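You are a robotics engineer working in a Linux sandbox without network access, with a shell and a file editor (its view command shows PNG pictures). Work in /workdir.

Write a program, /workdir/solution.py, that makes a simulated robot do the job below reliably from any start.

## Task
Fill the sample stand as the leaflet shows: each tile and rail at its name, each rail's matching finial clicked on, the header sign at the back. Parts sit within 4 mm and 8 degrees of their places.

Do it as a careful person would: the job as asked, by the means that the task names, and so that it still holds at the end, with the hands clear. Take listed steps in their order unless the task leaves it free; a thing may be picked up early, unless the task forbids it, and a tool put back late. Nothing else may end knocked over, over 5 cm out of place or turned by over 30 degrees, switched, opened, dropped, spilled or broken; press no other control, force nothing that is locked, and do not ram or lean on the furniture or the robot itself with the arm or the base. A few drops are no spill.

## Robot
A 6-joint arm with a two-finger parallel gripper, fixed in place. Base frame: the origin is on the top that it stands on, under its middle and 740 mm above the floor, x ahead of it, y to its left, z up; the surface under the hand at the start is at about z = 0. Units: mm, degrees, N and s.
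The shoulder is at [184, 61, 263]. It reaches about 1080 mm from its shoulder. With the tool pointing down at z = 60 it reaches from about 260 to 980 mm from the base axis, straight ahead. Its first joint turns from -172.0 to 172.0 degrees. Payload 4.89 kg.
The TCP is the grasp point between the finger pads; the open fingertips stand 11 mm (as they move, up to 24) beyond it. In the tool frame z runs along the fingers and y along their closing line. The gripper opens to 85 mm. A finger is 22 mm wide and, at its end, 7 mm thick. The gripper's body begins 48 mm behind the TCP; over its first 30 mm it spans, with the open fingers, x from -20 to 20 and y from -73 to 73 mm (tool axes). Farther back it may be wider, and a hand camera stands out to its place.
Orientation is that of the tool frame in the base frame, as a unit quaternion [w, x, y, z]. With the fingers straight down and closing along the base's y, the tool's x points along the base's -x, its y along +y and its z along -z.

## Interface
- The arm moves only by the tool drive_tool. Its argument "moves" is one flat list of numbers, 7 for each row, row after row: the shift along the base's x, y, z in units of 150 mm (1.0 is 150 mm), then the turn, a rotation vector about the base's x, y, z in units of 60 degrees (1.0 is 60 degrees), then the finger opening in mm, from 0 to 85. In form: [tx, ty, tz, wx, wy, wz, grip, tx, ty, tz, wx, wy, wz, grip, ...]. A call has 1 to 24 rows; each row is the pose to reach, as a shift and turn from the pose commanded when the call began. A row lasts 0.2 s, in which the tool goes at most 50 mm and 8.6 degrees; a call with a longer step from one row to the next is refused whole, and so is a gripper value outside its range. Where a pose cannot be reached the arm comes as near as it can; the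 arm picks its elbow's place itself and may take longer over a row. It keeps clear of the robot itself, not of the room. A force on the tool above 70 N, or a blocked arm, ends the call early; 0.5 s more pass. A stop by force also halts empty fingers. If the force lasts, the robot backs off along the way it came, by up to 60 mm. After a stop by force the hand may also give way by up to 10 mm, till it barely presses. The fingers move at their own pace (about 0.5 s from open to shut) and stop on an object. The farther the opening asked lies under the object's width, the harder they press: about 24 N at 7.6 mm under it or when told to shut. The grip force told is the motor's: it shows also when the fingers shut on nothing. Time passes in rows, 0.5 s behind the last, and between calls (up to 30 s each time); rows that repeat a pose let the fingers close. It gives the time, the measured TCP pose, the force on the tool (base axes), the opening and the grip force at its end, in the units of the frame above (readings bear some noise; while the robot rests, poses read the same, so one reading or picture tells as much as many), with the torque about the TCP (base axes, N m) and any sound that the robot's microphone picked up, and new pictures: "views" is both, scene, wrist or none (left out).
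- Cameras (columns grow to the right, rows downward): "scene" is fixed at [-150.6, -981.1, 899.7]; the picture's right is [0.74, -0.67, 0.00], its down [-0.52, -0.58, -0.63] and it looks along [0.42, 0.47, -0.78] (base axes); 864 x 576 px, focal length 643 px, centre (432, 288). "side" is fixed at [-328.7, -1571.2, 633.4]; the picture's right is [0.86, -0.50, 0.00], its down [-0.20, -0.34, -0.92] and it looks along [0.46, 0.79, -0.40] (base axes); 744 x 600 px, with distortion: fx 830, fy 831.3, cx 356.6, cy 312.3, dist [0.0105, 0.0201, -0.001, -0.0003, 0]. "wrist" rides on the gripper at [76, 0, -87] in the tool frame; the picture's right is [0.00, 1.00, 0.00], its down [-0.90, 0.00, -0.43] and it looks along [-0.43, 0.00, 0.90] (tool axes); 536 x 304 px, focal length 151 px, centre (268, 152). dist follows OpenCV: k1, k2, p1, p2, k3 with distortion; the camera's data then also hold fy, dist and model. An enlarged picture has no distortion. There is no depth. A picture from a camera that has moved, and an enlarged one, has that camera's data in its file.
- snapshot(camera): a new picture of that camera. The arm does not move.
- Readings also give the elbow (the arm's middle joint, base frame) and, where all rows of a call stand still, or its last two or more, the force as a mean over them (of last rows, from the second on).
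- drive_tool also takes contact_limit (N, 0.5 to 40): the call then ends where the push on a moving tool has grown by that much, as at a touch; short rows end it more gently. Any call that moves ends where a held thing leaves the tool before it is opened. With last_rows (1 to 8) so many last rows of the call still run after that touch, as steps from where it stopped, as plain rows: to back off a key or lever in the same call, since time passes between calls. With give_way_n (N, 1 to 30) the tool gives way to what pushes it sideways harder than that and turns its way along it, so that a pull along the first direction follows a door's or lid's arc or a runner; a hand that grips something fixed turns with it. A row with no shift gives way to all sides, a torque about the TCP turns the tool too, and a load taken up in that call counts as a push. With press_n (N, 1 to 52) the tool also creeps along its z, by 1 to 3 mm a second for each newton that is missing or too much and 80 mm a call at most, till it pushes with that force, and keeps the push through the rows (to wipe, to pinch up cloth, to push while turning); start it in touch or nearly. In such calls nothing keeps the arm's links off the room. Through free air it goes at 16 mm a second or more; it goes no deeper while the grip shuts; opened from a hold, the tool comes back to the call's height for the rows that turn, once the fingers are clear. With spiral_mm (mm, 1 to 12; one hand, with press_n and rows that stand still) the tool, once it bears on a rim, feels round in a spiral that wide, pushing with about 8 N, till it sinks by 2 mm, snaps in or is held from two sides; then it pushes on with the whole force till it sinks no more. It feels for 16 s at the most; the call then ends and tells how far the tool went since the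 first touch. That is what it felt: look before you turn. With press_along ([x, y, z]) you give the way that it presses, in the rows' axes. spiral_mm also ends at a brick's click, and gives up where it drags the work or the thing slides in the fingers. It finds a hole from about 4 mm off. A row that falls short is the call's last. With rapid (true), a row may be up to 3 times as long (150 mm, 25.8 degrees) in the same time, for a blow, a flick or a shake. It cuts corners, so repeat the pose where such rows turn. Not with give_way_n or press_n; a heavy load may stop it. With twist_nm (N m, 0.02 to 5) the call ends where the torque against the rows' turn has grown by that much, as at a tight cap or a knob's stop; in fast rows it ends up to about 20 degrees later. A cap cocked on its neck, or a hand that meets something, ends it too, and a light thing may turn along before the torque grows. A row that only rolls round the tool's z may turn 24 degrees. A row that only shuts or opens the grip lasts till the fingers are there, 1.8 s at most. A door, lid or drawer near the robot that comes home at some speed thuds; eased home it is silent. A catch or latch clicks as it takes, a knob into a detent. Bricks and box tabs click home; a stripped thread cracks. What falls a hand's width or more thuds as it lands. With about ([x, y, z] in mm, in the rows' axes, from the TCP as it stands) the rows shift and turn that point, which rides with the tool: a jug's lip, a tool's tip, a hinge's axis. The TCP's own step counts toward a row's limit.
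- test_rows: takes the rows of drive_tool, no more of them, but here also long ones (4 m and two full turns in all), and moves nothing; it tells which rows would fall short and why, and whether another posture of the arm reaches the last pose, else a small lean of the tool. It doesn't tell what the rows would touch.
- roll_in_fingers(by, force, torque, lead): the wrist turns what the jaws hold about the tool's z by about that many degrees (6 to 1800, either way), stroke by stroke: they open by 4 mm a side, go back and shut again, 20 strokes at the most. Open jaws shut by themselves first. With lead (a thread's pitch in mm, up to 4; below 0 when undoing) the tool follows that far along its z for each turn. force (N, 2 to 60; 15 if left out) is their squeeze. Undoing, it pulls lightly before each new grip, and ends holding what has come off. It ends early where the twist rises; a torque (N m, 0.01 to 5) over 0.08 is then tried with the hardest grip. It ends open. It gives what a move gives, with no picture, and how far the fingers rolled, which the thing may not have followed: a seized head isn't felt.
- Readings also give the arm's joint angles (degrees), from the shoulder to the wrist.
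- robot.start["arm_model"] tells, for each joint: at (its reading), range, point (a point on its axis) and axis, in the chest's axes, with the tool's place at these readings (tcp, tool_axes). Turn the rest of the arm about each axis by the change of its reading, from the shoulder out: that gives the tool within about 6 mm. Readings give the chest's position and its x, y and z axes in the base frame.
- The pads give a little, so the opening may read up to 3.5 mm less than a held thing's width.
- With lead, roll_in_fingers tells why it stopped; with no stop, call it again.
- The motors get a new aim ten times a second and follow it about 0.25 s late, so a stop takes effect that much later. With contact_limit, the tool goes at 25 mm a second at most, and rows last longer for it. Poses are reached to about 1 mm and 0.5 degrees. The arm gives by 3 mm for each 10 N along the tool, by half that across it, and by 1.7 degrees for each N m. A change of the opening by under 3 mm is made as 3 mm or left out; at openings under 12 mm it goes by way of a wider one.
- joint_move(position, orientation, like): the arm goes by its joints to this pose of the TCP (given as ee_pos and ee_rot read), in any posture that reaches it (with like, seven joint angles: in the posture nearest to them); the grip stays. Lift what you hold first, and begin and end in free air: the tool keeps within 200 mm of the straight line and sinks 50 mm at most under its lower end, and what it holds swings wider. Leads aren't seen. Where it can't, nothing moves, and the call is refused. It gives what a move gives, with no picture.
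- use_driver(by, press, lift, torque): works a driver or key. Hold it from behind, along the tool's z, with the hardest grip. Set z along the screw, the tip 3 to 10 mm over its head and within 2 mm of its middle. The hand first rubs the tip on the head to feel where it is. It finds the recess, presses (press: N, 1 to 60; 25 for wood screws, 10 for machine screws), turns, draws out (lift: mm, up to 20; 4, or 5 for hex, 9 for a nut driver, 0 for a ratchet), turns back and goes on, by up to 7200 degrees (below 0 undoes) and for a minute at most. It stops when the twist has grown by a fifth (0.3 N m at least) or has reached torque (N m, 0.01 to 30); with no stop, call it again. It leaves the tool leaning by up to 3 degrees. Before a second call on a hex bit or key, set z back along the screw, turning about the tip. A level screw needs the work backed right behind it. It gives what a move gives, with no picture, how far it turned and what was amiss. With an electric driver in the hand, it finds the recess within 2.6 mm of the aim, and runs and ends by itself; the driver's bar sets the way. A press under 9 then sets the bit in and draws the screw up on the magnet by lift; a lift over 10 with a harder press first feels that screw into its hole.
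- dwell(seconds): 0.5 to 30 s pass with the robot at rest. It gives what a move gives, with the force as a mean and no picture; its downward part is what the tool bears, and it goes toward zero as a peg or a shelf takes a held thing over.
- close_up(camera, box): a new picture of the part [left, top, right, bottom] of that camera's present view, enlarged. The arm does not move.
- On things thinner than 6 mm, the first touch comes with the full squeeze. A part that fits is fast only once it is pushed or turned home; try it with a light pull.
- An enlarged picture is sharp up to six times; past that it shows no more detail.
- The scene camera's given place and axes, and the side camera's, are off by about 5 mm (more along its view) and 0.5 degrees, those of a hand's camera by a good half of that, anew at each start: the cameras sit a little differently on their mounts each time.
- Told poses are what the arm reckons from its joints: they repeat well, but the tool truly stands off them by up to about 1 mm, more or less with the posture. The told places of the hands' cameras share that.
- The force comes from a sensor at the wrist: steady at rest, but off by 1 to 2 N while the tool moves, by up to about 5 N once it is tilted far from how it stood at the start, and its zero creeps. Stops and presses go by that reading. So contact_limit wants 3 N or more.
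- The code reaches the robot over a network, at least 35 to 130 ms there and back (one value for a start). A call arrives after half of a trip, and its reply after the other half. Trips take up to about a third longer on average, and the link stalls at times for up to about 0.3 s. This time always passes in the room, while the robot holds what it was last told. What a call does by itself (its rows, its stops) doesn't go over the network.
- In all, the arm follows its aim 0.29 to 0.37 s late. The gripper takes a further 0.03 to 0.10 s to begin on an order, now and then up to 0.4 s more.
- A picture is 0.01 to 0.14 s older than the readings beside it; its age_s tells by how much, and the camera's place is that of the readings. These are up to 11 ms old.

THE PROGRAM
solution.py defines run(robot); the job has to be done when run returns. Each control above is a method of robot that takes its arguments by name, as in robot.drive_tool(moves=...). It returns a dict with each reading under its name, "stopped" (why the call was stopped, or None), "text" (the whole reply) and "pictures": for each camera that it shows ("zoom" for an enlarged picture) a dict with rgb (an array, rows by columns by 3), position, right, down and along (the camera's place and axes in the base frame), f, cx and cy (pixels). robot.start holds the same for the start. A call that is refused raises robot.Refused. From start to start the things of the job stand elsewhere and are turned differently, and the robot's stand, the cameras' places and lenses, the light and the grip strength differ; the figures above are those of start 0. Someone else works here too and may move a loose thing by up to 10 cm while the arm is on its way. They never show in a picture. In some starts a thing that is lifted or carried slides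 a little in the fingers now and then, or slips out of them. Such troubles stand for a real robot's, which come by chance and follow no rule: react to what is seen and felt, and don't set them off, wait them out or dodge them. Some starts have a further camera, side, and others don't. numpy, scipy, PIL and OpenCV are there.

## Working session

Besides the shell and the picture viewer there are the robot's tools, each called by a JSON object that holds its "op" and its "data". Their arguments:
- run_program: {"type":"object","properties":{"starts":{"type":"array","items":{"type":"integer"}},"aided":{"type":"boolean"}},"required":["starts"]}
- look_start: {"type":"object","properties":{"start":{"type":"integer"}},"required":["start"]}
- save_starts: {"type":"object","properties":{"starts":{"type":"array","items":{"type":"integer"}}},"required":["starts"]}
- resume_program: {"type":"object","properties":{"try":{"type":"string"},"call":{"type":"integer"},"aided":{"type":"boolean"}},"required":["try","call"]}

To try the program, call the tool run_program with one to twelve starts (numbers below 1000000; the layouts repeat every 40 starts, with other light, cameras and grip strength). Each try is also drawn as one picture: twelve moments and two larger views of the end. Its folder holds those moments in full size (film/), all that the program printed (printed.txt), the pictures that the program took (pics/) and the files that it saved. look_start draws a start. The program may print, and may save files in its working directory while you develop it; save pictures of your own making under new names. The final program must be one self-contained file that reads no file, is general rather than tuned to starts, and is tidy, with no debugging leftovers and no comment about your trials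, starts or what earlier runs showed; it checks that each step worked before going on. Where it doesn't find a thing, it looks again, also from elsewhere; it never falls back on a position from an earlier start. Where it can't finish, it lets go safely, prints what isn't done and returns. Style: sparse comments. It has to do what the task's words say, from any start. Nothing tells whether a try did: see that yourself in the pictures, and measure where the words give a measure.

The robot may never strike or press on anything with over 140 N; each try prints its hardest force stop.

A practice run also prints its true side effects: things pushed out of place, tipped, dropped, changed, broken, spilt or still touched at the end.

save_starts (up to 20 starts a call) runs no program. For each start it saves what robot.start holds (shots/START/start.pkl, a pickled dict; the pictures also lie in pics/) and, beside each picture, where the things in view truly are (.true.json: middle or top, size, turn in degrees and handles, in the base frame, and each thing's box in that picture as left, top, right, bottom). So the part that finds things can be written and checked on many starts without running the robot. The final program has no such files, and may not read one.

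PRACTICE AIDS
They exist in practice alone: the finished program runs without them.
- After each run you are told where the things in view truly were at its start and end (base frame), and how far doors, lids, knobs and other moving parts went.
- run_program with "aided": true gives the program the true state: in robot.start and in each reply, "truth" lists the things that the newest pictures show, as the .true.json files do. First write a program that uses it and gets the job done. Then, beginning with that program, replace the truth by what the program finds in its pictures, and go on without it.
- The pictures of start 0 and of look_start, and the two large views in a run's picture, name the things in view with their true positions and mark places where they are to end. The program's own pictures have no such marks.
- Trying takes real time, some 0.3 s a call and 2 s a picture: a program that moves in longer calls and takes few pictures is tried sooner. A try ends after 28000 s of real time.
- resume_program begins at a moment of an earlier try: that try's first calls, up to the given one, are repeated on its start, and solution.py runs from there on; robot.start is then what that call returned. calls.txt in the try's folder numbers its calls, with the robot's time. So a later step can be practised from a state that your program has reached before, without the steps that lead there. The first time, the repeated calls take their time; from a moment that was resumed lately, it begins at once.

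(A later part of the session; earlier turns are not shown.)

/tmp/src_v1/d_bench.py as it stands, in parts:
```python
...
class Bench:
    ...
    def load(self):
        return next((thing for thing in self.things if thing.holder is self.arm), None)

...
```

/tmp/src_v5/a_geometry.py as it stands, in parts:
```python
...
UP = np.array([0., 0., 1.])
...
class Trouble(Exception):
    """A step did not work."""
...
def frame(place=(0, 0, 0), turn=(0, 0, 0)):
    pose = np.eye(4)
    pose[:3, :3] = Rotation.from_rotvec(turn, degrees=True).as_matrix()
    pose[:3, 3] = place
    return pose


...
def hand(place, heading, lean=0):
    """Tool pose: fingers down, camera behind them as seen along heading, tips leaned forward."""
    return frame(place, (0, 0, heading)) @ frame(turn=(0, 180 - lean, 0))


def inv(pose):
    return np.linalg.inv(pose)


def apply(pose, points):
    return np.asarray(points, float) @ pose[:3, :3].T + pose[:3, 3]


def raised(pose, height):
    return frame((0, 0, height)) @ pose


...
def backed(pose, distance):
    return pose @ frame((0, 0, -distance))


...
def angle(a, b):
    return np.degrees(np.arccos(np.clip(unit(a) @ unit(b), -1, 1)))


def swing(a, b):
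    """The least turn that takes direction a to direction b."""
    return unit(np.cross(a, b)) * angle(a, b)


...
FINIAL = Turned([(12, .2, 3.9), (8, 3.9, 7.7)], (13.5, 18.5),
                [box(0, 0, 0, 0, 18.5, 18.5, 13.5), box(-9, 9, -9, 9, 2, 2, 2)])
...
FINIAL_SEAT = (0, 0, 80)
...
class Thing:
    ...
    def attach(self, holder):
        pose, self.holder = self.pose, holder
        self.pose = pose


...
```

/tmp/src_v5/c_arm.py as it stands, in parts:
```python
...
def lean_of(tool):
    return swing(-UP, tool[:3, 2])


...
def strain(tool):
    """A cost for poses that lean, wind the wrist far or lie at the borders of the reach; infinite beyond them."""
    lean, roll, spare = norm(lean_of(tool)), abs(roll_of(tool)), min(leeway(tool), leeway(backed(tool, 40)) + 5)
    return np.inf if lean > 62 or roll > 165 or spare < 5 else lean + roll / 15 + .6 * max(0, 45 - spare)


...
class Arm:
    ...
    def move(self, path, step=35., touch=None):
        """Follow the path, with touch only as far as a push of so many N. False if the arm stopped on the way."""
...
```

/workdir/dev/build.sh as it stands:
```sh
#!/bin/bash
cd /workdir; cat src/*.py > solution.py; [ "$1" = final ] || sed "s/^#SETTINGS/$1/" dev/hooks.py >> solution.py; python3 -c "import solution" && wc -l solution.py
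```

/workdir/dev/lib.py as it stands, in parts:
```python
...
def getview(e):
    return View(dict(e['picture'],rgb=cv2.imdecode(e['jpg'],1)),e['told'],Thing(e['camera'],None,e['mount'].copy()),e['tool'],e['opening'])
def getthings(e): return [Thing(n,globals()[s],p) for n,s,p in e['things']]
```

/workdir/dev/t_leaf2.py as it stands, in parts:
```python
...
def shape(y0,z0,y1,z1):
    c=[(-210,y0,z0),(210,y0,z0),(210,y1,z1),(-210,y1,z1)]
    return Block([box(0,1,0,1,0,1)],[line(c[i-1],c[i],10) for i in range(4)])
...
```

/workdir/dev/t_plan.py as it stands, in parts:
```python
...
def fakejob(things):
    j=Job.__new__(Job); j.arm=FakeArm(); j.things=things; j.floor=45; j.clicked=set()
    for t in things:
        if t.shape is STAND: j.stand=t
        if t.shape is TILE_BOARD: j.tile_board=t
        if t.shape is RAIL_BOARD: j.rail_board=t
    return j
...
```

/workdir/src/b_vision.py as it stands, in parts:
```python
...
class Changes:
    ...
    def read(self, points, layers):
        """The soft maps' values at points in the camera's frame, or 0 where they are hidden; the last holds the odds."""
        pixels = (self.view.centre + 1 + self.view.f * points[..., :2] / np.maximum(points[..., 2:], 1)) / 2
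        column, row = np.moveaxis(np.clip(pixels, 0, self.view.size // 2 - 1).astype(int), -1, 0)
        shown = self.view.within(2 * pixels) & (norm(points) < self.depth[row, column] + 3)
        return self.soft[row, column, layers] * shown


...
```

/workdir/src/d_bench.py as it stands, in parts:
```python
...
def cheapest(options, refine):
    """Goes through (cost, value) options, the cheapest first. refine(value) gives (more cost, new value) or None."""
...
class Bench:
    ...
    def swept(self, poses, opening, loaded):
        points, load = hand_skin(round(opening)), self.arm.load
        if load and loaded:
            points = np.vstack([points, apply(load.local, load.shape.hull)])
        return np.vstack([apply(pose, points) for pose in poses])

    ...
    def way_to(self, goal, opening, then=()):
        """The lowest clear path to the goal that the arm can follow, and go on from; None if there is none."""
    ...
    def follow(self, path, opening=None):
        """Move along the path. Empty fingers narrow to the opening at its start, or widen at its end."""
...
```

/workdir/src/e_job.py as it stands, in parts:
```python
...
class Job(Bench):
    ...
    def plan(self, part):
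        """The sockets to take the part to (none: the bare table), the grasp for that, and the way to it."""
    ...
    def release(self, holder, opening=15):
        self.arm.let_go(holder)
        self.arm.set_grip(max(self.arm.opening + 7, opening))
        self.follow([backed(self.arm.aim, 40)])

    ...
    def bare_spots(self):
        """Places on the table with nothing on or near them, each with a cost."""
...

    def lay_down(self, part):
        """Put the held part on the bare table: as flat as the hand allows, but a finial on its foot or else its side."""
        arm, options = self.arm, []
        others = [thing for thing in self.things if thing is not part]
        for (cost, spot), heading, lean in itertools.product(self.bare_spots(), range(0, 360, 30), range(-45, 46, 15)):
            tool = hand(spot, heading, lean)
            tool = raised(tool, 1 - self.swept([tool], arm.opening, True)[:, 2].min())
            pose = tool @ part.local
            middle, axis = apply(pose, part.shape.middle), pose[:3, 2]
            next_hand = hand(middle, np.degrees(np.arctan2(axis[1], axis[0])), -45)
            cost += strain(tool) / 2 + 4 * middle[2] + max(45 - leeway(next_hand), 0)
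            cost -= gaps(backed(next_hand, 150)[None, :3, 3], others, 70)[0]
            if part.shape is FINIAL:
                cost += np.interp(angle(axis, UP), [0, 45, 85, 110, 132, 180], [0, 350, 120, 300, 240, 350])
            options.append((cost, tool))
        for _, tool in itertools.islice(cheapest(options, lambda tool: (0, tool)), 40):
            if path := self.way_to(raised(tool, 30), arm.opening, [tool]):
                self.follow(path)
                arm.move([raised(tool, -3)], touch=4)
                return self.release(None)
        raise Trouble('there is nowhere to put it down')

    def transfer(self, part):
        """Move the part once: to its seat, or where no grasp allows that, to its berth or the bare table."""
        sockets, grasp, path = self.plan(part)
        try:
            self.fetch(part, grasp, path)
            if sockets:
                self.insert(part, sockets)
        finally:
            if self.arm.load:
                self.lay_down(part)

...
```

```bash
cd /workdir; cp -r src /tmp/src_v6; python - <<'E'
import re
p='src/e_job.py'; s=open(p).read()
old=s[s.index("    def lay_down(self, part):"):s.index("    def transfer(self, part):")]
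new='''    def lay_down(self, part):
        """Put the held part on the bare table: as flat as the hand allows, but a finial on its foot or else its side."""
        arm, options = self.arm, []
        for (cost, spot), heading, lean in itertools.product(self.bare_spots(), range(0, 360, 30), range(-45, 46, 15)):
            tool = hand(spot, heading, lean)
            tool = raised(tool, 1 - self.swept([tool], arm.opening, True)[:, 2].min())
            pose = tool @ part.local
            if part.shape is FINIAL:
                cost += np.interp(angle(pose[:3, 2], UP), [0, 45, 85, 110, 132, 180], [0, 350, 120, 300, 240, 350])
            options.append((cost + strain(tool) / 2 + 4 * apply(pose, part.shape.middle)[2], tool))

        def next_hand(tool):
            """A cost for taking the part up again from the side of its top."""
            pose = tool @ part.local
            x, y, z = pose[:3, 2]
            again = hand(apply(pose, part.shape.middle), np.degrees(np.arctan2(y, x)), -45 * (z < .8))
            room = self.room([backed(again, 50), backed(again, 90)], 41, part)
            return min(strain(again), 150) + 8 * np.clip(18 - room, 0, 25), tool

        for _, tool in itertools.islice(cheapest(options, next_hand), 40):
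            if path := self.way_to(raised(tool, 30), arm.opening, [tool]):
                self.follow(path)
                arm.move([raised(tool, -3)], touch=4)
                return self.release(None)
        raise Trouble('there is nowhere to put it down')

'''
s=s.replace(old,new)
open(p,'w').write(s)
E
dev/build.sh ""
cat > /tmp/t.py <<'E'
exec(open('/workdir/dev/t_plan.py').read().split("if __name__")[0])
cases=(('19:50',79,None),('19:56',172,frame((403,-504.8,14.6),swing(UP,np.array([.43,-.88,.18])))@frame(-FINIAL.middle)),('19:60',92,None),('19:60',97,None),('19:56',88,None),('19:56',93,None),('19:56',101,None),('19:57',194,None))
import sys
for run,i,pose in cases[int(sys.argv[1])::2]:
    L=load(run); e=L[i]; th=getthings(L[i-2]); j=fakejob(th); by={t.name:t for t in th}; p=by[e['scan'][0]]
    p.pose=e['fits'][-1][2] if pose is None else pose; p.seat=(by[p.name.split()[0]+' rail'],FINIAL_SEAT)
    j.arm.aim=e['tool']
    for step in range(5):
      t0=time.time()
      try:
        so,(held,w,o),path=j.plan(p); tool=p.pose@inv(held)
        print(run,i,step,round(angle(p.pose[:3,2],UP)),p.middle,'->',so[0].holder.name if so else 'table',round(w,1),round(o),'beta',round(angle(-inv(held)[:3,2],UP)),'lean',lean_of(tool),'room',round(j.room([tool],w,p),1),round(time.time()-t0,1),'s')
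        if so: break
        a=j.arm; a.load=p; a.pose=a.aim=raised(tool,16); a.opening=27; p.holder=a; p.local=held
        sc=[x for x in L[:i] if x['camera']=='scene']
        a.cameras={'scene':None}; a.view=lambda *x:getview(sc[0]); a.look=lambda *x:getview([x for x in L if x['camera']=='scene'][-1])
        j.follow=lambda path:None; a.move=lambda path,**k:setattr(a,'pose',raised(path[-1],3)); j.release=lambda h:None
        j.lay_down(p); print('    laid',p.middle,round(angle(p.pose[:3,2],UP)),p.pose[:3,2],'lean',lean_of(a.pose),round(time.time()-t0,1),'s')
        p.attach(None); a.load=None; a.aim=a.pose=raised(a.pose,150)
      except Trouble as e: print(run,i,e,round(time.time()-t0,1),'s'); break
E
python /tmp/t.py 0 > /tmp/a0.txt 2>&1 & python /tmp/t.py 1 > /tmp/a1.txt 2>&1; wait; cat /tmp/a0.txt /tmp/a1.txt
```

```text
2011 solution.py
19:50 79 0 136 [ 300.21 -661.46   13.39] -> table 34.8 49 beta 136 lean [-0. -0.  0.] room 1.8 27.3 s
    laid [  66.24 -567.85   14.16] 132 [-0.44 -0.6  -0.67] lean [-12.99  -7.5    0.  ] 29.6 s
19:50 79 1 132 [  66.24 -567.85   14.16] -> table 27.0 41 beta 117 lean [12.99 -7.5   0.  ] room 1.7 1.0 s
    laid [  67.93 -569.82   15.16] 87 [-0.08 -1.    0.05] lean [-30.   0.   0.] 1.6 s
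19:50 79 2 87 [  67.93 -569.82   15.16] -> nickel rail 27.0 41 beta 45 lean [41.84 -3.47  0.  ] room 3.0 2.1 s
19:60 92 0 132 [  47.63 -299.82   12.17] -> table 27.0 41 beta 132 lean [-0.  0.  0.] room 2.2 2.4 s
    laid [535.17 -77.06  15.85] 87 [0.88 0.47 0.05] lean [ 22.5  -38.97   0.  ] 3.4 s
19:60 92 1 87 [535.17 -77.06  15.85] -> brass rail 27.0 41 beta 45 lean [-19.74  37.38   0.  ] room 1.1 1.2 s
19:56 88 0 90 [ 202.7  -892.47   13.94] -> table 27.0 34 beta 90 lean [-0. -0.  0.] room 3.9 2.3 s
    laid [  59.82 -640.39   14.5 ] 90 [ 0.02 -1.   -0.  ] lean [-0.  0.  0.] 4.2 s
19:56 88 1 90 [  59.82 -640.39   14.5 ] -> brass rail 27.0 41 beta 45 lean [45.28  0.76 -0.  ] room 2.5 2.1 s
19:56 101 0 132 [ 459.65 -545.61   12.87] -> table 27.0 34 beta 132 lean [ 0. -0.  0.] room 2.1 8.0 s
    laid [  59.82 -650.03   15.85] 87 [-0.02 -1.    0.06] lean [-45.   0.   0.] 14.4 s
19:56 101 1 87 [  59.82 -650.03   15.85] -> brass rail 27.0 41 beta 45 lean [41.64 -0.73  0.  ] room 1.1 0.8 s
19:56 172 0 80 [ 403.  -504.8   14.6] -> table 35.1 49 beta 61 lean [ 7.76 28.98 -0.  ] room 1.9 39.8 s
    laid [  47.63 -598.08   16.11] 80 [ 0.19 -0.97  0.18] lean [15.   25.98 -0.  ] 45.4 s
19:56 172 1 80 [  47.63 -598.08   16.11] -> brass rail 27.0 41 beta 45 lean [33.95  6.62 -0.  ] room 1.6 0.5 s
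19:60 97 0 132 [564.93 -79.65  12.29] -> table 27.0 41 beta 120 lean [ -5.15 -10.46   0.  ] room 4.2 1.9 s
    laid [571.23 -89.52  14.5 ] 90 [ 0.5  -0.87  0.  ] lean [-25.98 -15.     0.  ] 3.0 s
19:60 97 1 90 [571.23 -89.52  14.5 ] -> brass rail 27.0 41 beta 45 lean [38.97 22.5  -0.  ] room 2.5 2.7 s
19:56 93 0 91 [ 501.84 -440.85   13.97] -> table 27.0 41 beta 91 lean [-0.  0.  0.] room 4.0 15.6 s
    laid [  59.82 -640.39   14.5 ] 91 [-0.5  -0.87 -0.01] lean [ 0. -0.  0.] 19.2 s
19:56 93 1 91 [  59.82 -640.39   14.5 ] -> brass rail 27.0 41 beta 45 lean [ 39.41 -22.84   0.  ] room 2.5 1.0 s
19:57 194 0 132 [638.7   23.38  12.72] -> table 27.0 41 beta 120 lean [  0.08 -12.01   0.  ] room 4.6 2.2 s
    laid [606.13  27.53  14.5 ] 90 [0.87 0.5  0.  ] lean [ 15.   -25.98   0.  ] 2.8 s
19:57 194 1 90 [606.13  27.53  14.5 ] -> copper rail 27.0 41 beta 45 lean [-22.5   38.97   0.  ] room 2.5 1.9 s
```

{"op": "run_program", "data": {"starts": [50,56,57,60,79,67], "aided": true}}

```text
start 50: the program ran to its end; ended at 585 s after 367 calls; force stops 0; side effects: none; picture: runs/020_start50/film.png
truly, at the start (base frame, mm): sample stand middle [308.0, -483.0, 45.0], turned -89.0 degrees; blue enamel tile middle [305.0, -223.0, 47.0], turned -90.0 degrees; red enamel tile middle [365.0, -127.0, 47.0], turned -90.0 degrees; cream enamel tile middle [245.0, -223.0, 47.0], turned -90.0 degrees; green enamel tile middle [245.0, -127.0, 47.0], turned -90.0 degrees; black enamel tile middle [365.0, -223.0, 47.0], turned -90.0 degrees; yellow enamel tile middle [305.0, -127.0, 47.0], turned -90.0 degrees; header sign middle [420.0, -175.0, 49.0], turned -90.0 degrees; brass rail sample middle [370.0, -770.0, 56.0], turned -90.0 degrees; copper rail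 sample middle [370.0, -825.0, 56.0], turned -90.0 degrees; nickel rail sample middle [370.0, -715.0, 56.0], turned -90.0 degrees; brass finial middle [275.0, -825.0, 25.0], turned 90.0 degrees; copper finial middle [169.0, -727.0, 16.0], turned 164.0 degrees; nickel finial middle [275.0, -770.0, 25.0], turned 90.0 degrees; tile board middle [320.0, -175.0, 14.0], turned -90.0 degrees
truly, at the end (base frame, mm): sample stand middle [308.0, -483.0, 45.0], turned -89.0 degrees; blue enamel tile middle [256.0, -359.0, 46.0], turned -89.0 degrees; red enamel tile middle [256.0, -429.0, 46.0], turned -89.0 degrees; cream enamel tile middle [257.0, -499.0, 46.0], turned -89.0 degrees; green enamel tile middle [311.0, -358.0, 70.0], turned -89.0 degrees; black enamel tile middle [311.0, -429.0, 70.0], turned -89.0 degrees; yellow enamel tile middle [312.0, -498.0, 70.0], turned -89.0 degrees; header sign middle [367.0, -428.0, 112.0], turned -89.0 degrees; brass rail sample middle [255.0, -599.0, 55.0], turned -89.0 degrees; copper rail sample middle [309.0, -598.0, 55.0], turned -90.0 degrees; nickel rail sample middle [363.0, -597.0, 55.0], turned -90.0 degrees; brass finial middle [255.0, -599.0, 106.0], turned 97.0 degrees; copper finial middle [309.0, -598.0, 106.0], turned -173.0 degrees; nickel finial middle [363.0, -597.0, 106.0], turned 98.0 degrees; tile board middle [320.0, -175.0, 14.0], turned -90.0 degrees; rail board middle [320.0, -770.0, 15.0], turned -90.0 degrees
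The stand is filled.
[585] END real 470 cpu 121

start 56: the program ran to its end; ended at 640 s after 379 calls; force stops 0; side effects: none; picture: runs/020_start56/film.png
truly, at the start (base frame, mm): sample stand middle [300.0, -480.0, 45.0], turned -90.0 degrees; blue enamel tile middle [305.0, -223.0, 47.0], turned -90.0 degrees; red enamel tile middle [365.0, -127.0, 47.0], turned -90.0 degrees; cream enamel tile middle [245.0, -223.0, 47.0], turned -90.0 degrees; green enamel tile middle [245.0, -127.0, 47.0], turned -90.0 degrees; black enamel tile middle [365.0, -223.0, 47.0], turned -90.0 degrees; yellow enamel tile middle [305.0, -127.0, 47.0], turned -90.0 degrees; header sign middle [420.0, -175.0, 49.0], turned -90.0 degrees; brass rail sample middle [370.0, -770.0, 56.0], turned -90.0 degrees; copper rail sample middle [370.0, -825.0, 56.0], turned -90.0 degrees; nickel rail sample middle [370.0, -715.0, 56.0], turned -90.0 degrees; brass finial middle [281.0, -936.0, 16.0], turned 0.0 degrees; copper finial middle [177.0, -734.0, 16.0], turned 137.0 degrees; nickel finial middle [275.0, -770.0, 25.0], turned 90.0 degrees
truly, at the end (base frame, mm): sample stand middle [300.0, -480.0, 45.0], turned -90.0 degrees; blue enamel tile middle [249.0, -355.0, 46.0], turned -90.0 degrees; red enamel tile middle [249.0, -424.0, 46.0], turned -90.0 degrees; cream enamel tile middle [249.0, -495.0, 46.0], turned -90.0 degrees; green enamel tile middle [303.0, -355.0, 70.0], turned -90.0 degrees; black enamel tile middle [303.0, -424.0, 70.0], turned -90.0 degrees; yellow enamel tile middle [304.0, -494.0, 70.0], turned -90.0 degrees; header sign middle [360.0, -425.0, 112.0], turned -90.0 degrees; brass rail sample middle [246.0, -594.0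, 55.0], turned -89.0 degrees; copper rail sample middle [300.0, -594.0, 55.0], turned -91.0 degrees; nickel rail sample middle [354.0, -594.0, 55.0], turned -89.0 degrees; brass finial middle [246.0, -594.0, 106.0], turned -17.0 degrees; copper finial middle [300.0, -594.0, 106.0], turned 154.0 degrees; nickel finial middle [354.0, -594.0, 106.0], turned 105.0 degrees; rail board middle [320.0, -770.0, 15.0], turned -90.0 degrees; stand leaflet middle [551.0, -775.0, 133.0], turned -96.0 degrees
The stand is filled.
[640] END real 491 cpu 119

start 57: the program ran to its end; ended at 766 s after 484 calls; force stops 0; side effects: none; picture: runs/020_start57/film.png
truly, at the start (base frame, mm): sample stand middle [518.0, -217.0, 45.0], turned 175.0 degrees; blue enamel tile middle [777.0, -205.0, 47.0], turned 180.0 degrees; red enamel tile middle [873.0, -265.0, 47.0], turned 180.0 degrees; cream enamel tile middle [777.0, -145.0, 47.0], turned 180.0 degrees; green enamel tile middle [873.0, -145.0, 47.0], turned 180.0 degrees; black enamel tile middle [777.0, -265.0, 47.0], turned 180.0 degrees; yellow enamel tile middle [873.0, -205.0, 47.0], turned 180.0 degrees; header sign middle [825.0, -320.0, 49.0], turned 180.0 degrees; brass rail sample middle [230.0, -270.0, 56.0], turned -180.0 degrees; copper rail sample middle [175.0, -270.0, 56.0], turned -180.0 degrees; nickel rail sample middle [285.0, -270.0, 56.0], turned -180.0 degrees; brass finial middle [91.0, -297.0, 16.0], turned 88.0 degrees; copper finial middle [343.0, -25.0, 16.0], turned -144.0 degrees; nickel finial middle [230.0, -175.0, 25.0], turned 0.0 degrees; stand leaflet middle [284.0, -450.0, 133.0], turned 174.0 degrees; tile board middle [825.0, -220.0, 14.0], turned 180.0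 degrees
truly, at the end (base frame, mm): sample stand middle [518.0, -217.0, 45.0], turned 175.0 degrees; blue enamel tile middle [648.0, -177.0, 46.0], turned 175.0 degrees; red enamel tile middle [578.0, -171.0, 46.0], turned 175.0 degrees; cream enamel tile middle [508.0, -165.0, 46.0], turned 176.0 degrees; green enamel tile middle [643.0, -231.0, 70.0], turned 175.0 degrees; black enamel tile middle [573.0, -226.0, 70.0], turned 175.0 degrees; yellow enamel tile middle [503.0, -220.0, 70.0], turned 175.0 degrees; header sign middle [569.0, -282.0, 112.0], turned 175.0 degrees; brass rail sample middle [408.0, -153.0, 55.0], turned 175.0 degrees; copper rail sample middle [404.0, -207.0, 55.0], turned 176.0 degrees; nickel rail sample middle [399.0, -261.0, 55.0], turned 175.0 degrees; brass finial middle [408.0, -153.0, 106.0], turned -34.0 degrees; copper finial middle [404.0, -207.0, 106.0], turned -162.0 degrees; nickel finial middle [399.0, -261.0, 106.0], turned 3.0 degrees; tile board middle [825.0, -220.0, 14.0], turned -180.0 degrees; rail board middle [230.0, -220.0, 15.0], turned -180.0 degrees
brass finial: it slipped out of the fingers
The stand is filled.
[766] END real 640 cpu 202

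start 60: the program ran to its end; ended at 634 s after 416 calls; force stops 0; side effects: none; picture: runs/020_start60/film.png
truly, at the start (base frame, mm): sample stand middle [527.0, -322.0, 45.0], turned -178.0 degrees; blue enamel tile middle [777.0, -305.0, 47.0], turned 180.0 degrees; red enamel tile middle [873.0, -365.0, 47.0], turned 180.0 degrees; cream enamel tile middle [777.0, -245.0, 47.0], turned 180.0 degrees; green enamel tile middle [873.0, -245.0, 47.0], turned 180.0 degrees; black enamel tile middle [777.0, -365.0, 47.0], turned 180.0 degrees; yellow enamel tile middle [873.0, -305.0, 47.0], turned 180.0 degrees; header sign middle [825.0, -420.0, 49.0], turned 180.0 degrees; brass rail sample middle [210.0, -381.0, 56.0], turned -176.0 degrees; copper rail sample middle [155.0, -385.0, 56.0], turned -176.0 degrees; nickel rail sample middle [265.0, -376.0, 56.0], turned -176.0 degrees; brass finial middle [119.0, -286.0, 25.0], turned 114.0 degrees; copper finial middle [293.0, -242.0, 25.0], turned -12.0 degrees; nickel finial middle [312.0, -99.0, 16.0], turned 9.0 degrees; rail board middle [206.0, -331.0, 15.0], turned -176.0 degrees; stand leaflet middle [252.0, -564.0, 133.0], turned 177.0 degrees
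truly, at the end (base frame, mm): sample stand middle [527.0, -322.0, 45.0], turned -178.0 degrees; blue enamel tile middle [651.0, -267.0, 46.0], turned -179.0 degrees; red enamel tile middle [580.0, -269.0, 46.0], turned -178.0 degrees; cream enamel tile middle [510.0, -271.0, 46.0], turned -178.0 degrees; green enamel tile middle [652.0, -322.0, 70.0], turned -179.0 degrees; black enamel tile middle [582.0, -324.0, 70.0], turned -178.0 degrees; yellow enamel tile middle [512.0, -326.0, 70.0], turned -179.0 degrees; header sign middle [584.0, -380.0, 112.0], turned -179.0 degrees; brass rail sample middle [410.0, -271.0, 55.0], turned -170.0 degrees; copper rail sample middle [412.0, -325.0, 55.0], turned -178.0 degrees; nickel rail sample middle [413.0, -379.0, 55.0], turned -178.0 degrees; brass finial middle [410.0, -271.0, 106.0], turned 155.0 degrees; copper finial middle [412.0, -325.0, 106.0], turned 5.0 degrees; nickel finial middle [413.0, -379.0, 106.0], turned 12.0 degrees; tile board middle [825.0, -320.0, 14.0], turned 180.0 degrees; rail board middle [206.0, -331.0, 15.0], turned -176.0 degrees
The stand is filled.
[634] END real 504 cpu 134

start 79: the program ran to its end; ended at 774 s after 463 calls; force stops 0; side effects: none; picture: runs/020_start79/film.png
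truly, at the start (base frame, mm): sample stand middle [300.0, -480.0, 45.0], turned -90.0 degrees; blue enamel tile middle [305.0, -223.0, 47.0], turned -90.0 degrees; red enamel tile middle [365.0, -127.0, 47.0], turned -90.0 degrees; cream enamel tile middle [245.0, -223.0, 47.0], turned -90.0 degrees; green enamel tile middle [245.0, -127.0, 47.0], turned -90.0 degrees; black enamel tile middle [365.0, -223.0, 47.0], turned -90.0 degrees; yellow enamel tile middle [305.0, -127.0, 47.0], turned -90.0 degrees; header sign middle [420.0, -175.0, 49.0], turned -90.0 degrees; brass rail sample middle [370.0, -770.0, 56.0], turned -90.0 degrees; copper rail sample middle [370.0, -825.0, 56.0], turned -90.0 degrees; nickel rail sample middle [370.0, -715.0, 56.0], turned -90.0 degrees; brass finial middle [205.0, -905.0, 16.0], turned -61.0 degrees; copper finial middle [254.0, -718.0, 25.0], turned -123.0 degrees; nickel finial middle [207.0, -769.0, 13.0], turned 96.0 degrees
truly, at the end (base frame, mm): sample stand middle [300.0, -480.0, 45.0], turned -90.0 degrees; blue enamel tile middle [249.0, -355.0, 46.0], turned -90.0 degrees; red enamel tile middle [249.0, -424.0, 46.0], turned -90.0 degrees; cream enamel tile middle [249.0, -495.0, 46.0], turned -90.0 degrees; green enamel tile middle [304.0, -355.0, 70.0], turned -89.0 degrees; black enamel tile middle [304.0, -425.0, 70.0], turned -89.0 degrees; yellow enamel tile middle [305.0, -495.0, 70.0], turned -90.0 degrees; header sign middle [360.0, -425.0, 112.0], turned -90.0 degrees; brass rail sample middle [246.0, -594.0, 55.0], turned -90.0 degrees; copper rail sample middle [300.0, -595.0, 55.0], turned -90.0 degrees; nickel rail sample middle [354.0, -594.0, 55.0], turned -90.0 degrees; brass finial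 middle [246.0, -594.0, 106.0], turned -65.0 degrees; copper finial middle [300.0, -595.0, 106.0], turned -106.0 degrees; nickel finial middle [354.0, -594.0, 106.0], turned -135.0 degrees; rail board middle [320.0, -770.0, 15.0], turned -90.0 degrees; stand leaflet middle [556.0, -764.0, 133.0], turned -86.0 degrees
green tile: it slid to the fingertips
The stand is filled.
[774] END real 602 cpu 180

start 67: the program ran to its end; ended at 584 s after 362 calls; force stops 0; side effects: none; picture: runs/020_start67/film.png
truly, at the start (base frame, mm): sample stand middle [312.0, -485.0, 45.0], turned -93.0 degrees; blue enamel tile middle [305.0, -223.0, 47.0], turned -90.0 degrees; red enamel tile middle [365.0, -127.0, 47.0], turned -90.0 degrees; cream enamel tile middle [245.0, -223.0, 47.0], turned -90.0 degrees; green enamel tile middle [245.0, -127.0, 47.0], turned -90.0 degrees; black enamel tile middle [365.0, -223.0, 47.0], turned -90.0 degrees; yellow enamel tile middle [305.0, -127.0, 47.0], turned -90.0 degrees; header sign middle [420.0, -175.0, 49.0], turned -90.0 degrees; brass rail sample middle [370.0, -770.0, 56.0], turned -90.0 degrees; copper rail sample middle [370.0, -825.0, 56.0], turned -90.0 degrees; nickel rail sample middle [370.0, -715.0, 56.0], turned -90.0 degrees; brass finial middle [274.0, -859.0, 25.0], turned -33.0 degrees; copper finial middle [227.0, -714.0, 25.0], turned 111.0 degrees; nickel finial middle [275.0, -770.0, 25.0], turned 90.0 degrees
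truly, at the end (base frame, mm): sample stand middle [312.0, -485.0, 45.0], turned -93.0 degrees; blue enamel tile middle [267.0, -359.0, 46.0], turned -92.0 degrees; red enamel tile middle [263.0, -429.0, 46.0], turned -93.0 degrees; cream enamel tile middle [260.0, -499.0, 46.0], turned -93.0 degrees; green enamel tile middle [321.0, -360.0, 70.0], turned -93.0 degrees; black enamel tile middle [318.0, -431.0, 70.0], turned -93.0 degrees; yellow enamel tile middle [315.0, -501.0, 70.0], turned -92.0 degrees; header sign middle [376.0, -434.0, 112.0], turned -93.0 degrees; brass rail sample middle [252.0, -597.0, 55.0], turned -93.0 degrees; copper rail sample middle [306.0, -600.0, 55.0], turned -93.0 degrees; nickel rail sample middle [360.0, -602.0, 55.0], turned -93.0 degrees; brass finial middle [252.0, -597.0, 106.0], turned -23.0 degrees; copper finial middle [306.0, -600.0, 106.0], turned 124.0 degrees; nickel finial middle [360.0, -602.0, 106.0], turned 102.0 degrees; tile board middle [320.0, -175.0, 14.0], turned -90.0 degrees; rail board middle [320.0, -770.0, 15.0], turned -90.0 degrees
The stand is filled.
[584] END real 463 cpu 120
```

```bash
cd /workdir; grep -n "brass rail" runs/020_start60/trace.txt | cut -c1-220; echo; grep -n "finial" runs/020_start57/trace.txt | grep -v " fit " | cut -c1-200 | tail -32; dev/build.sh "DROPS = ['finial', 'finial', 'finial']"
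```

```text
26:[118] named ['header sign [  0. 100.] [ 2.24 -0.28 -0.25]', 'yellow tile [-48. -15.] [2.26 0.59 1.99]', 'black tile [48. 45.] [1.74 0.11 0.04]', 'green tile [-48. -75.] [ 2.29 -0.64  0.38]', 'cream tile [ 48. -75.] [2
144:[362] plan brass rail to stand width (20, 34) tcp in part [-0.   -0.   80.02] [ 0.  0. -1.] lean [ 0.13 -0.01  0.  ] roll -2 room 25.0
145:[368]  fit fetch brass rail v[66] 0.95 d[ 0.38 -0.23 -0.02] [0.08 0.03 0.  ]
146:[373] fetched brass rail o 19.9
149:[379]  fit sight brass rail v[67, 68] 0.76 d[ 0.2  -0.2  -0.64] [ 0.17 -0.   -0.  ]
150:[379] sight brass rail True over seat [-0.27 -0.41 50.28] yaw -0.0 up [-0.11  0.01] 1.00 lean [-0.01 -0.    0.  ] roll 33
154:[386]  fit sits brass rail v[69] 0.95 d[-0.06  0.    0.24] [ 0.29  0.1  -0.  ]
155:[386] sits brass rail stand True [-0.06  0.    0.  ] yaw 0.0 up [ 0.1  -0.29] 1.00 TRUE [410.0, -271.0, 55.0] yaw -170.0 tilt 0
237:[581] plan brass finial to brass rail width (27.0, 41.0) tcp in part [-0.    0.   32.14] [ 0. -0. -1.] lean [-0.55 -0.19  0.  ] roll -7 room 8.2
242:[612]  fit sight brass rail v[91, 92] 0.84 d[ 0.09 -0.1   0.12] [-0.07  0.21 -0.  ]
249:[621] sits brass finial brass rail True [-0.22  0.29  0.  ] yaw 0.0 up [ 0.11 -0.25] 1.00 TRUE [410.0, -271.0, 106.0] yaw 155.0 tilt 0
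253:[632] sits brass finial brass rail True [-0.02 -0.04  0.  ] yaw -0.0 up [0.35 0.01] 1.00 TRUE [410.0, -271.0, 106.0] yaw 155.0 tilt 0

150:[378] scan nickel finial 62 [ 229.94 -219.83   -0.  ] 240 TRUE [230.0, -175.0, 25.0] yaw 0.0 tilt 0 
172:[412] examine nickel finial 1.92 65 merit 1.17 sup 0.75 [ 229.88 -174.84   27.84] [-0.01  0.02  1.  ] TRUE [230.0, -175.0, 25.0] yaw 0.0 tilt 0
173:[412] plan nickel finial to nickel rail width (27.0, 41.0) tcp in part [ 2.5  -2.5  31.68] [-0.18  0.18 -0.97] lean [11.19  8.56 -0.  ] roll -19 room 6.8
175:[440] fetched nickel finial o 27.0
180:[444] sight nickel finial True over seat [ 0.76  0.09 36.69] yaw 0.1 up [ 0.42 -0.18] 1.00 lean [11.66  9.75 -0.  ] roll -5
185:[453] sits nickel finial nickel rail True [0.12 0.18 0.  ] yaw -0.0 up [-0.5  -0.03] 1.00 TRUE [399.0, -261.0, 106.0] yaw 3.0 tilt 0
201:[473] examine copper finial 1.96 72 merit 1.11 sup 0.86 [342.76 -25.14  18.79] [-0.    0.01  1.  ] TRUE [343.0, -25.0, 16.0] yaw -144.0 tilt 0
202:[473] plan copper finial to copper rail width (27.0, 41.0) tcp in part [-0.    0.   32.14] [ 0. -0. -1.] lean [-0.44 -0.27  0.  ] roll -3 room 8.6
204:[502] fetched copper finial o 27.0
213:[507] sight copper finial True over seat [ 1.05 -0.85 36.2 ] yaw 0.1 up [ 0.16 -0.16] 1.00 lean [ 0.31  0.04 -0.  ] roll -1
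218:[516] sits copper finial copper rail True [-0.44  0.21  0.  ] yaw -0.0 up [-0.01 -0.03] 1.00 TRUE [404.0, -207.0, 106.0] yaw -162.0 tilt 0
234:[542] examine brass finial 2.0 79 merit 1.16 sup 0.84 [  90.75 -296.53   18.76] [-0.  0.  1.] TRUE [91.0, -297.0, 16.0] yaw 88.0 tilt 0
235:[542] plan brass finial to brass rail width (27.0, 41.0) tcp in part [ 3.53  0.   31.68] [-0.26  0.   -0.97] lean [12.06  8.3  -0.  ] roll -45 room 6.3
237:[573] fetched brass finial o 27.0
239:brass finial: it slipped out of the fingers
240:[597] scan brass finial 83 [ 102.   -306.18    0.  ] 110 TRUE [122.0, -308.0, 13.0] yaw 40.0 tilt 84 
262:[624] examine brass finial 1.64 86 merit 0.95 sup 0.68 [ 123.47 -309.85   13.67] [ 0.71 -0.69  0.1 ] TRUE [122.0, -308.0, 13.0] yaw 40.0 tilt 84
263:[624] plan brass finial to table width (np.float64(29.608866954041197), np.float64(36.6088669540412)) tcp in part [-20.76   0.28  16.35] [ 1.  -0.  -0.1] lean [-0. -0.  0.] roll -74 room 2.3
265:[669] fetched brass finial o 27.0
267:[683] laid down brass finial [522.4   21.76  13.86] [ 0.97 -0.24  0.1 ]
283:[705] examine brass finial 1.79 92 merit 1.11 sup 0.69 [521.75  22.81  13.26] [ 0.99 -0.09  0.1 ] TRUE [519.0, 23.0, 13.0] yaw 79.0 tilt 84
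284:[705] plan brass finial to brass rail width (27.0, 41.0) tcp in part [-12.47   0.    25.32] [ 0.71  0.   -0.71] lean [ 3.54 39.12 -0.  ] roll -5 room 1.1
286:[733] fetched brass finial o 25.8
295:[742] sight brass finial True over seat [-0.27  0.05 36.76] yaw -0.1 up [1.1  0.37] 1.00 lean [-44.4  -8.    0. ] roll 50
300:[751] sits brass finial brass rail True [-0.01 -0.16  0.  ] yaw -0.0 up [-0.18 -0.01] 1.00 TRUE [408.0, -153.0, 106.0] yaw -34.0 tilt 0
304:[763] sits brass finial brass rail True [ 0.18 -0.22  0.  ] yaw 0.0 up [-0.12  0.21] 1.00 TRUE [408.0, -153.0, 106.0] yaw -34.0 tilt 0
306:[763] sits copper finial copper rail True [-0.47  0.11  0.  ] yaw -0.0 up [0.56 0.11] 1.00 TRUE [404.0, -207.0, 106.0] yaw -162.0 tilt 0
308:[763] sits nickel finial nickel rail True [-0.18  0.05  0.  ] yaw -0.0 up [0.04 0.13] 1.00 TRUE [399.0, -261.0, 106.0] yaw 3.0 tilt 0
2011 solution.py
```

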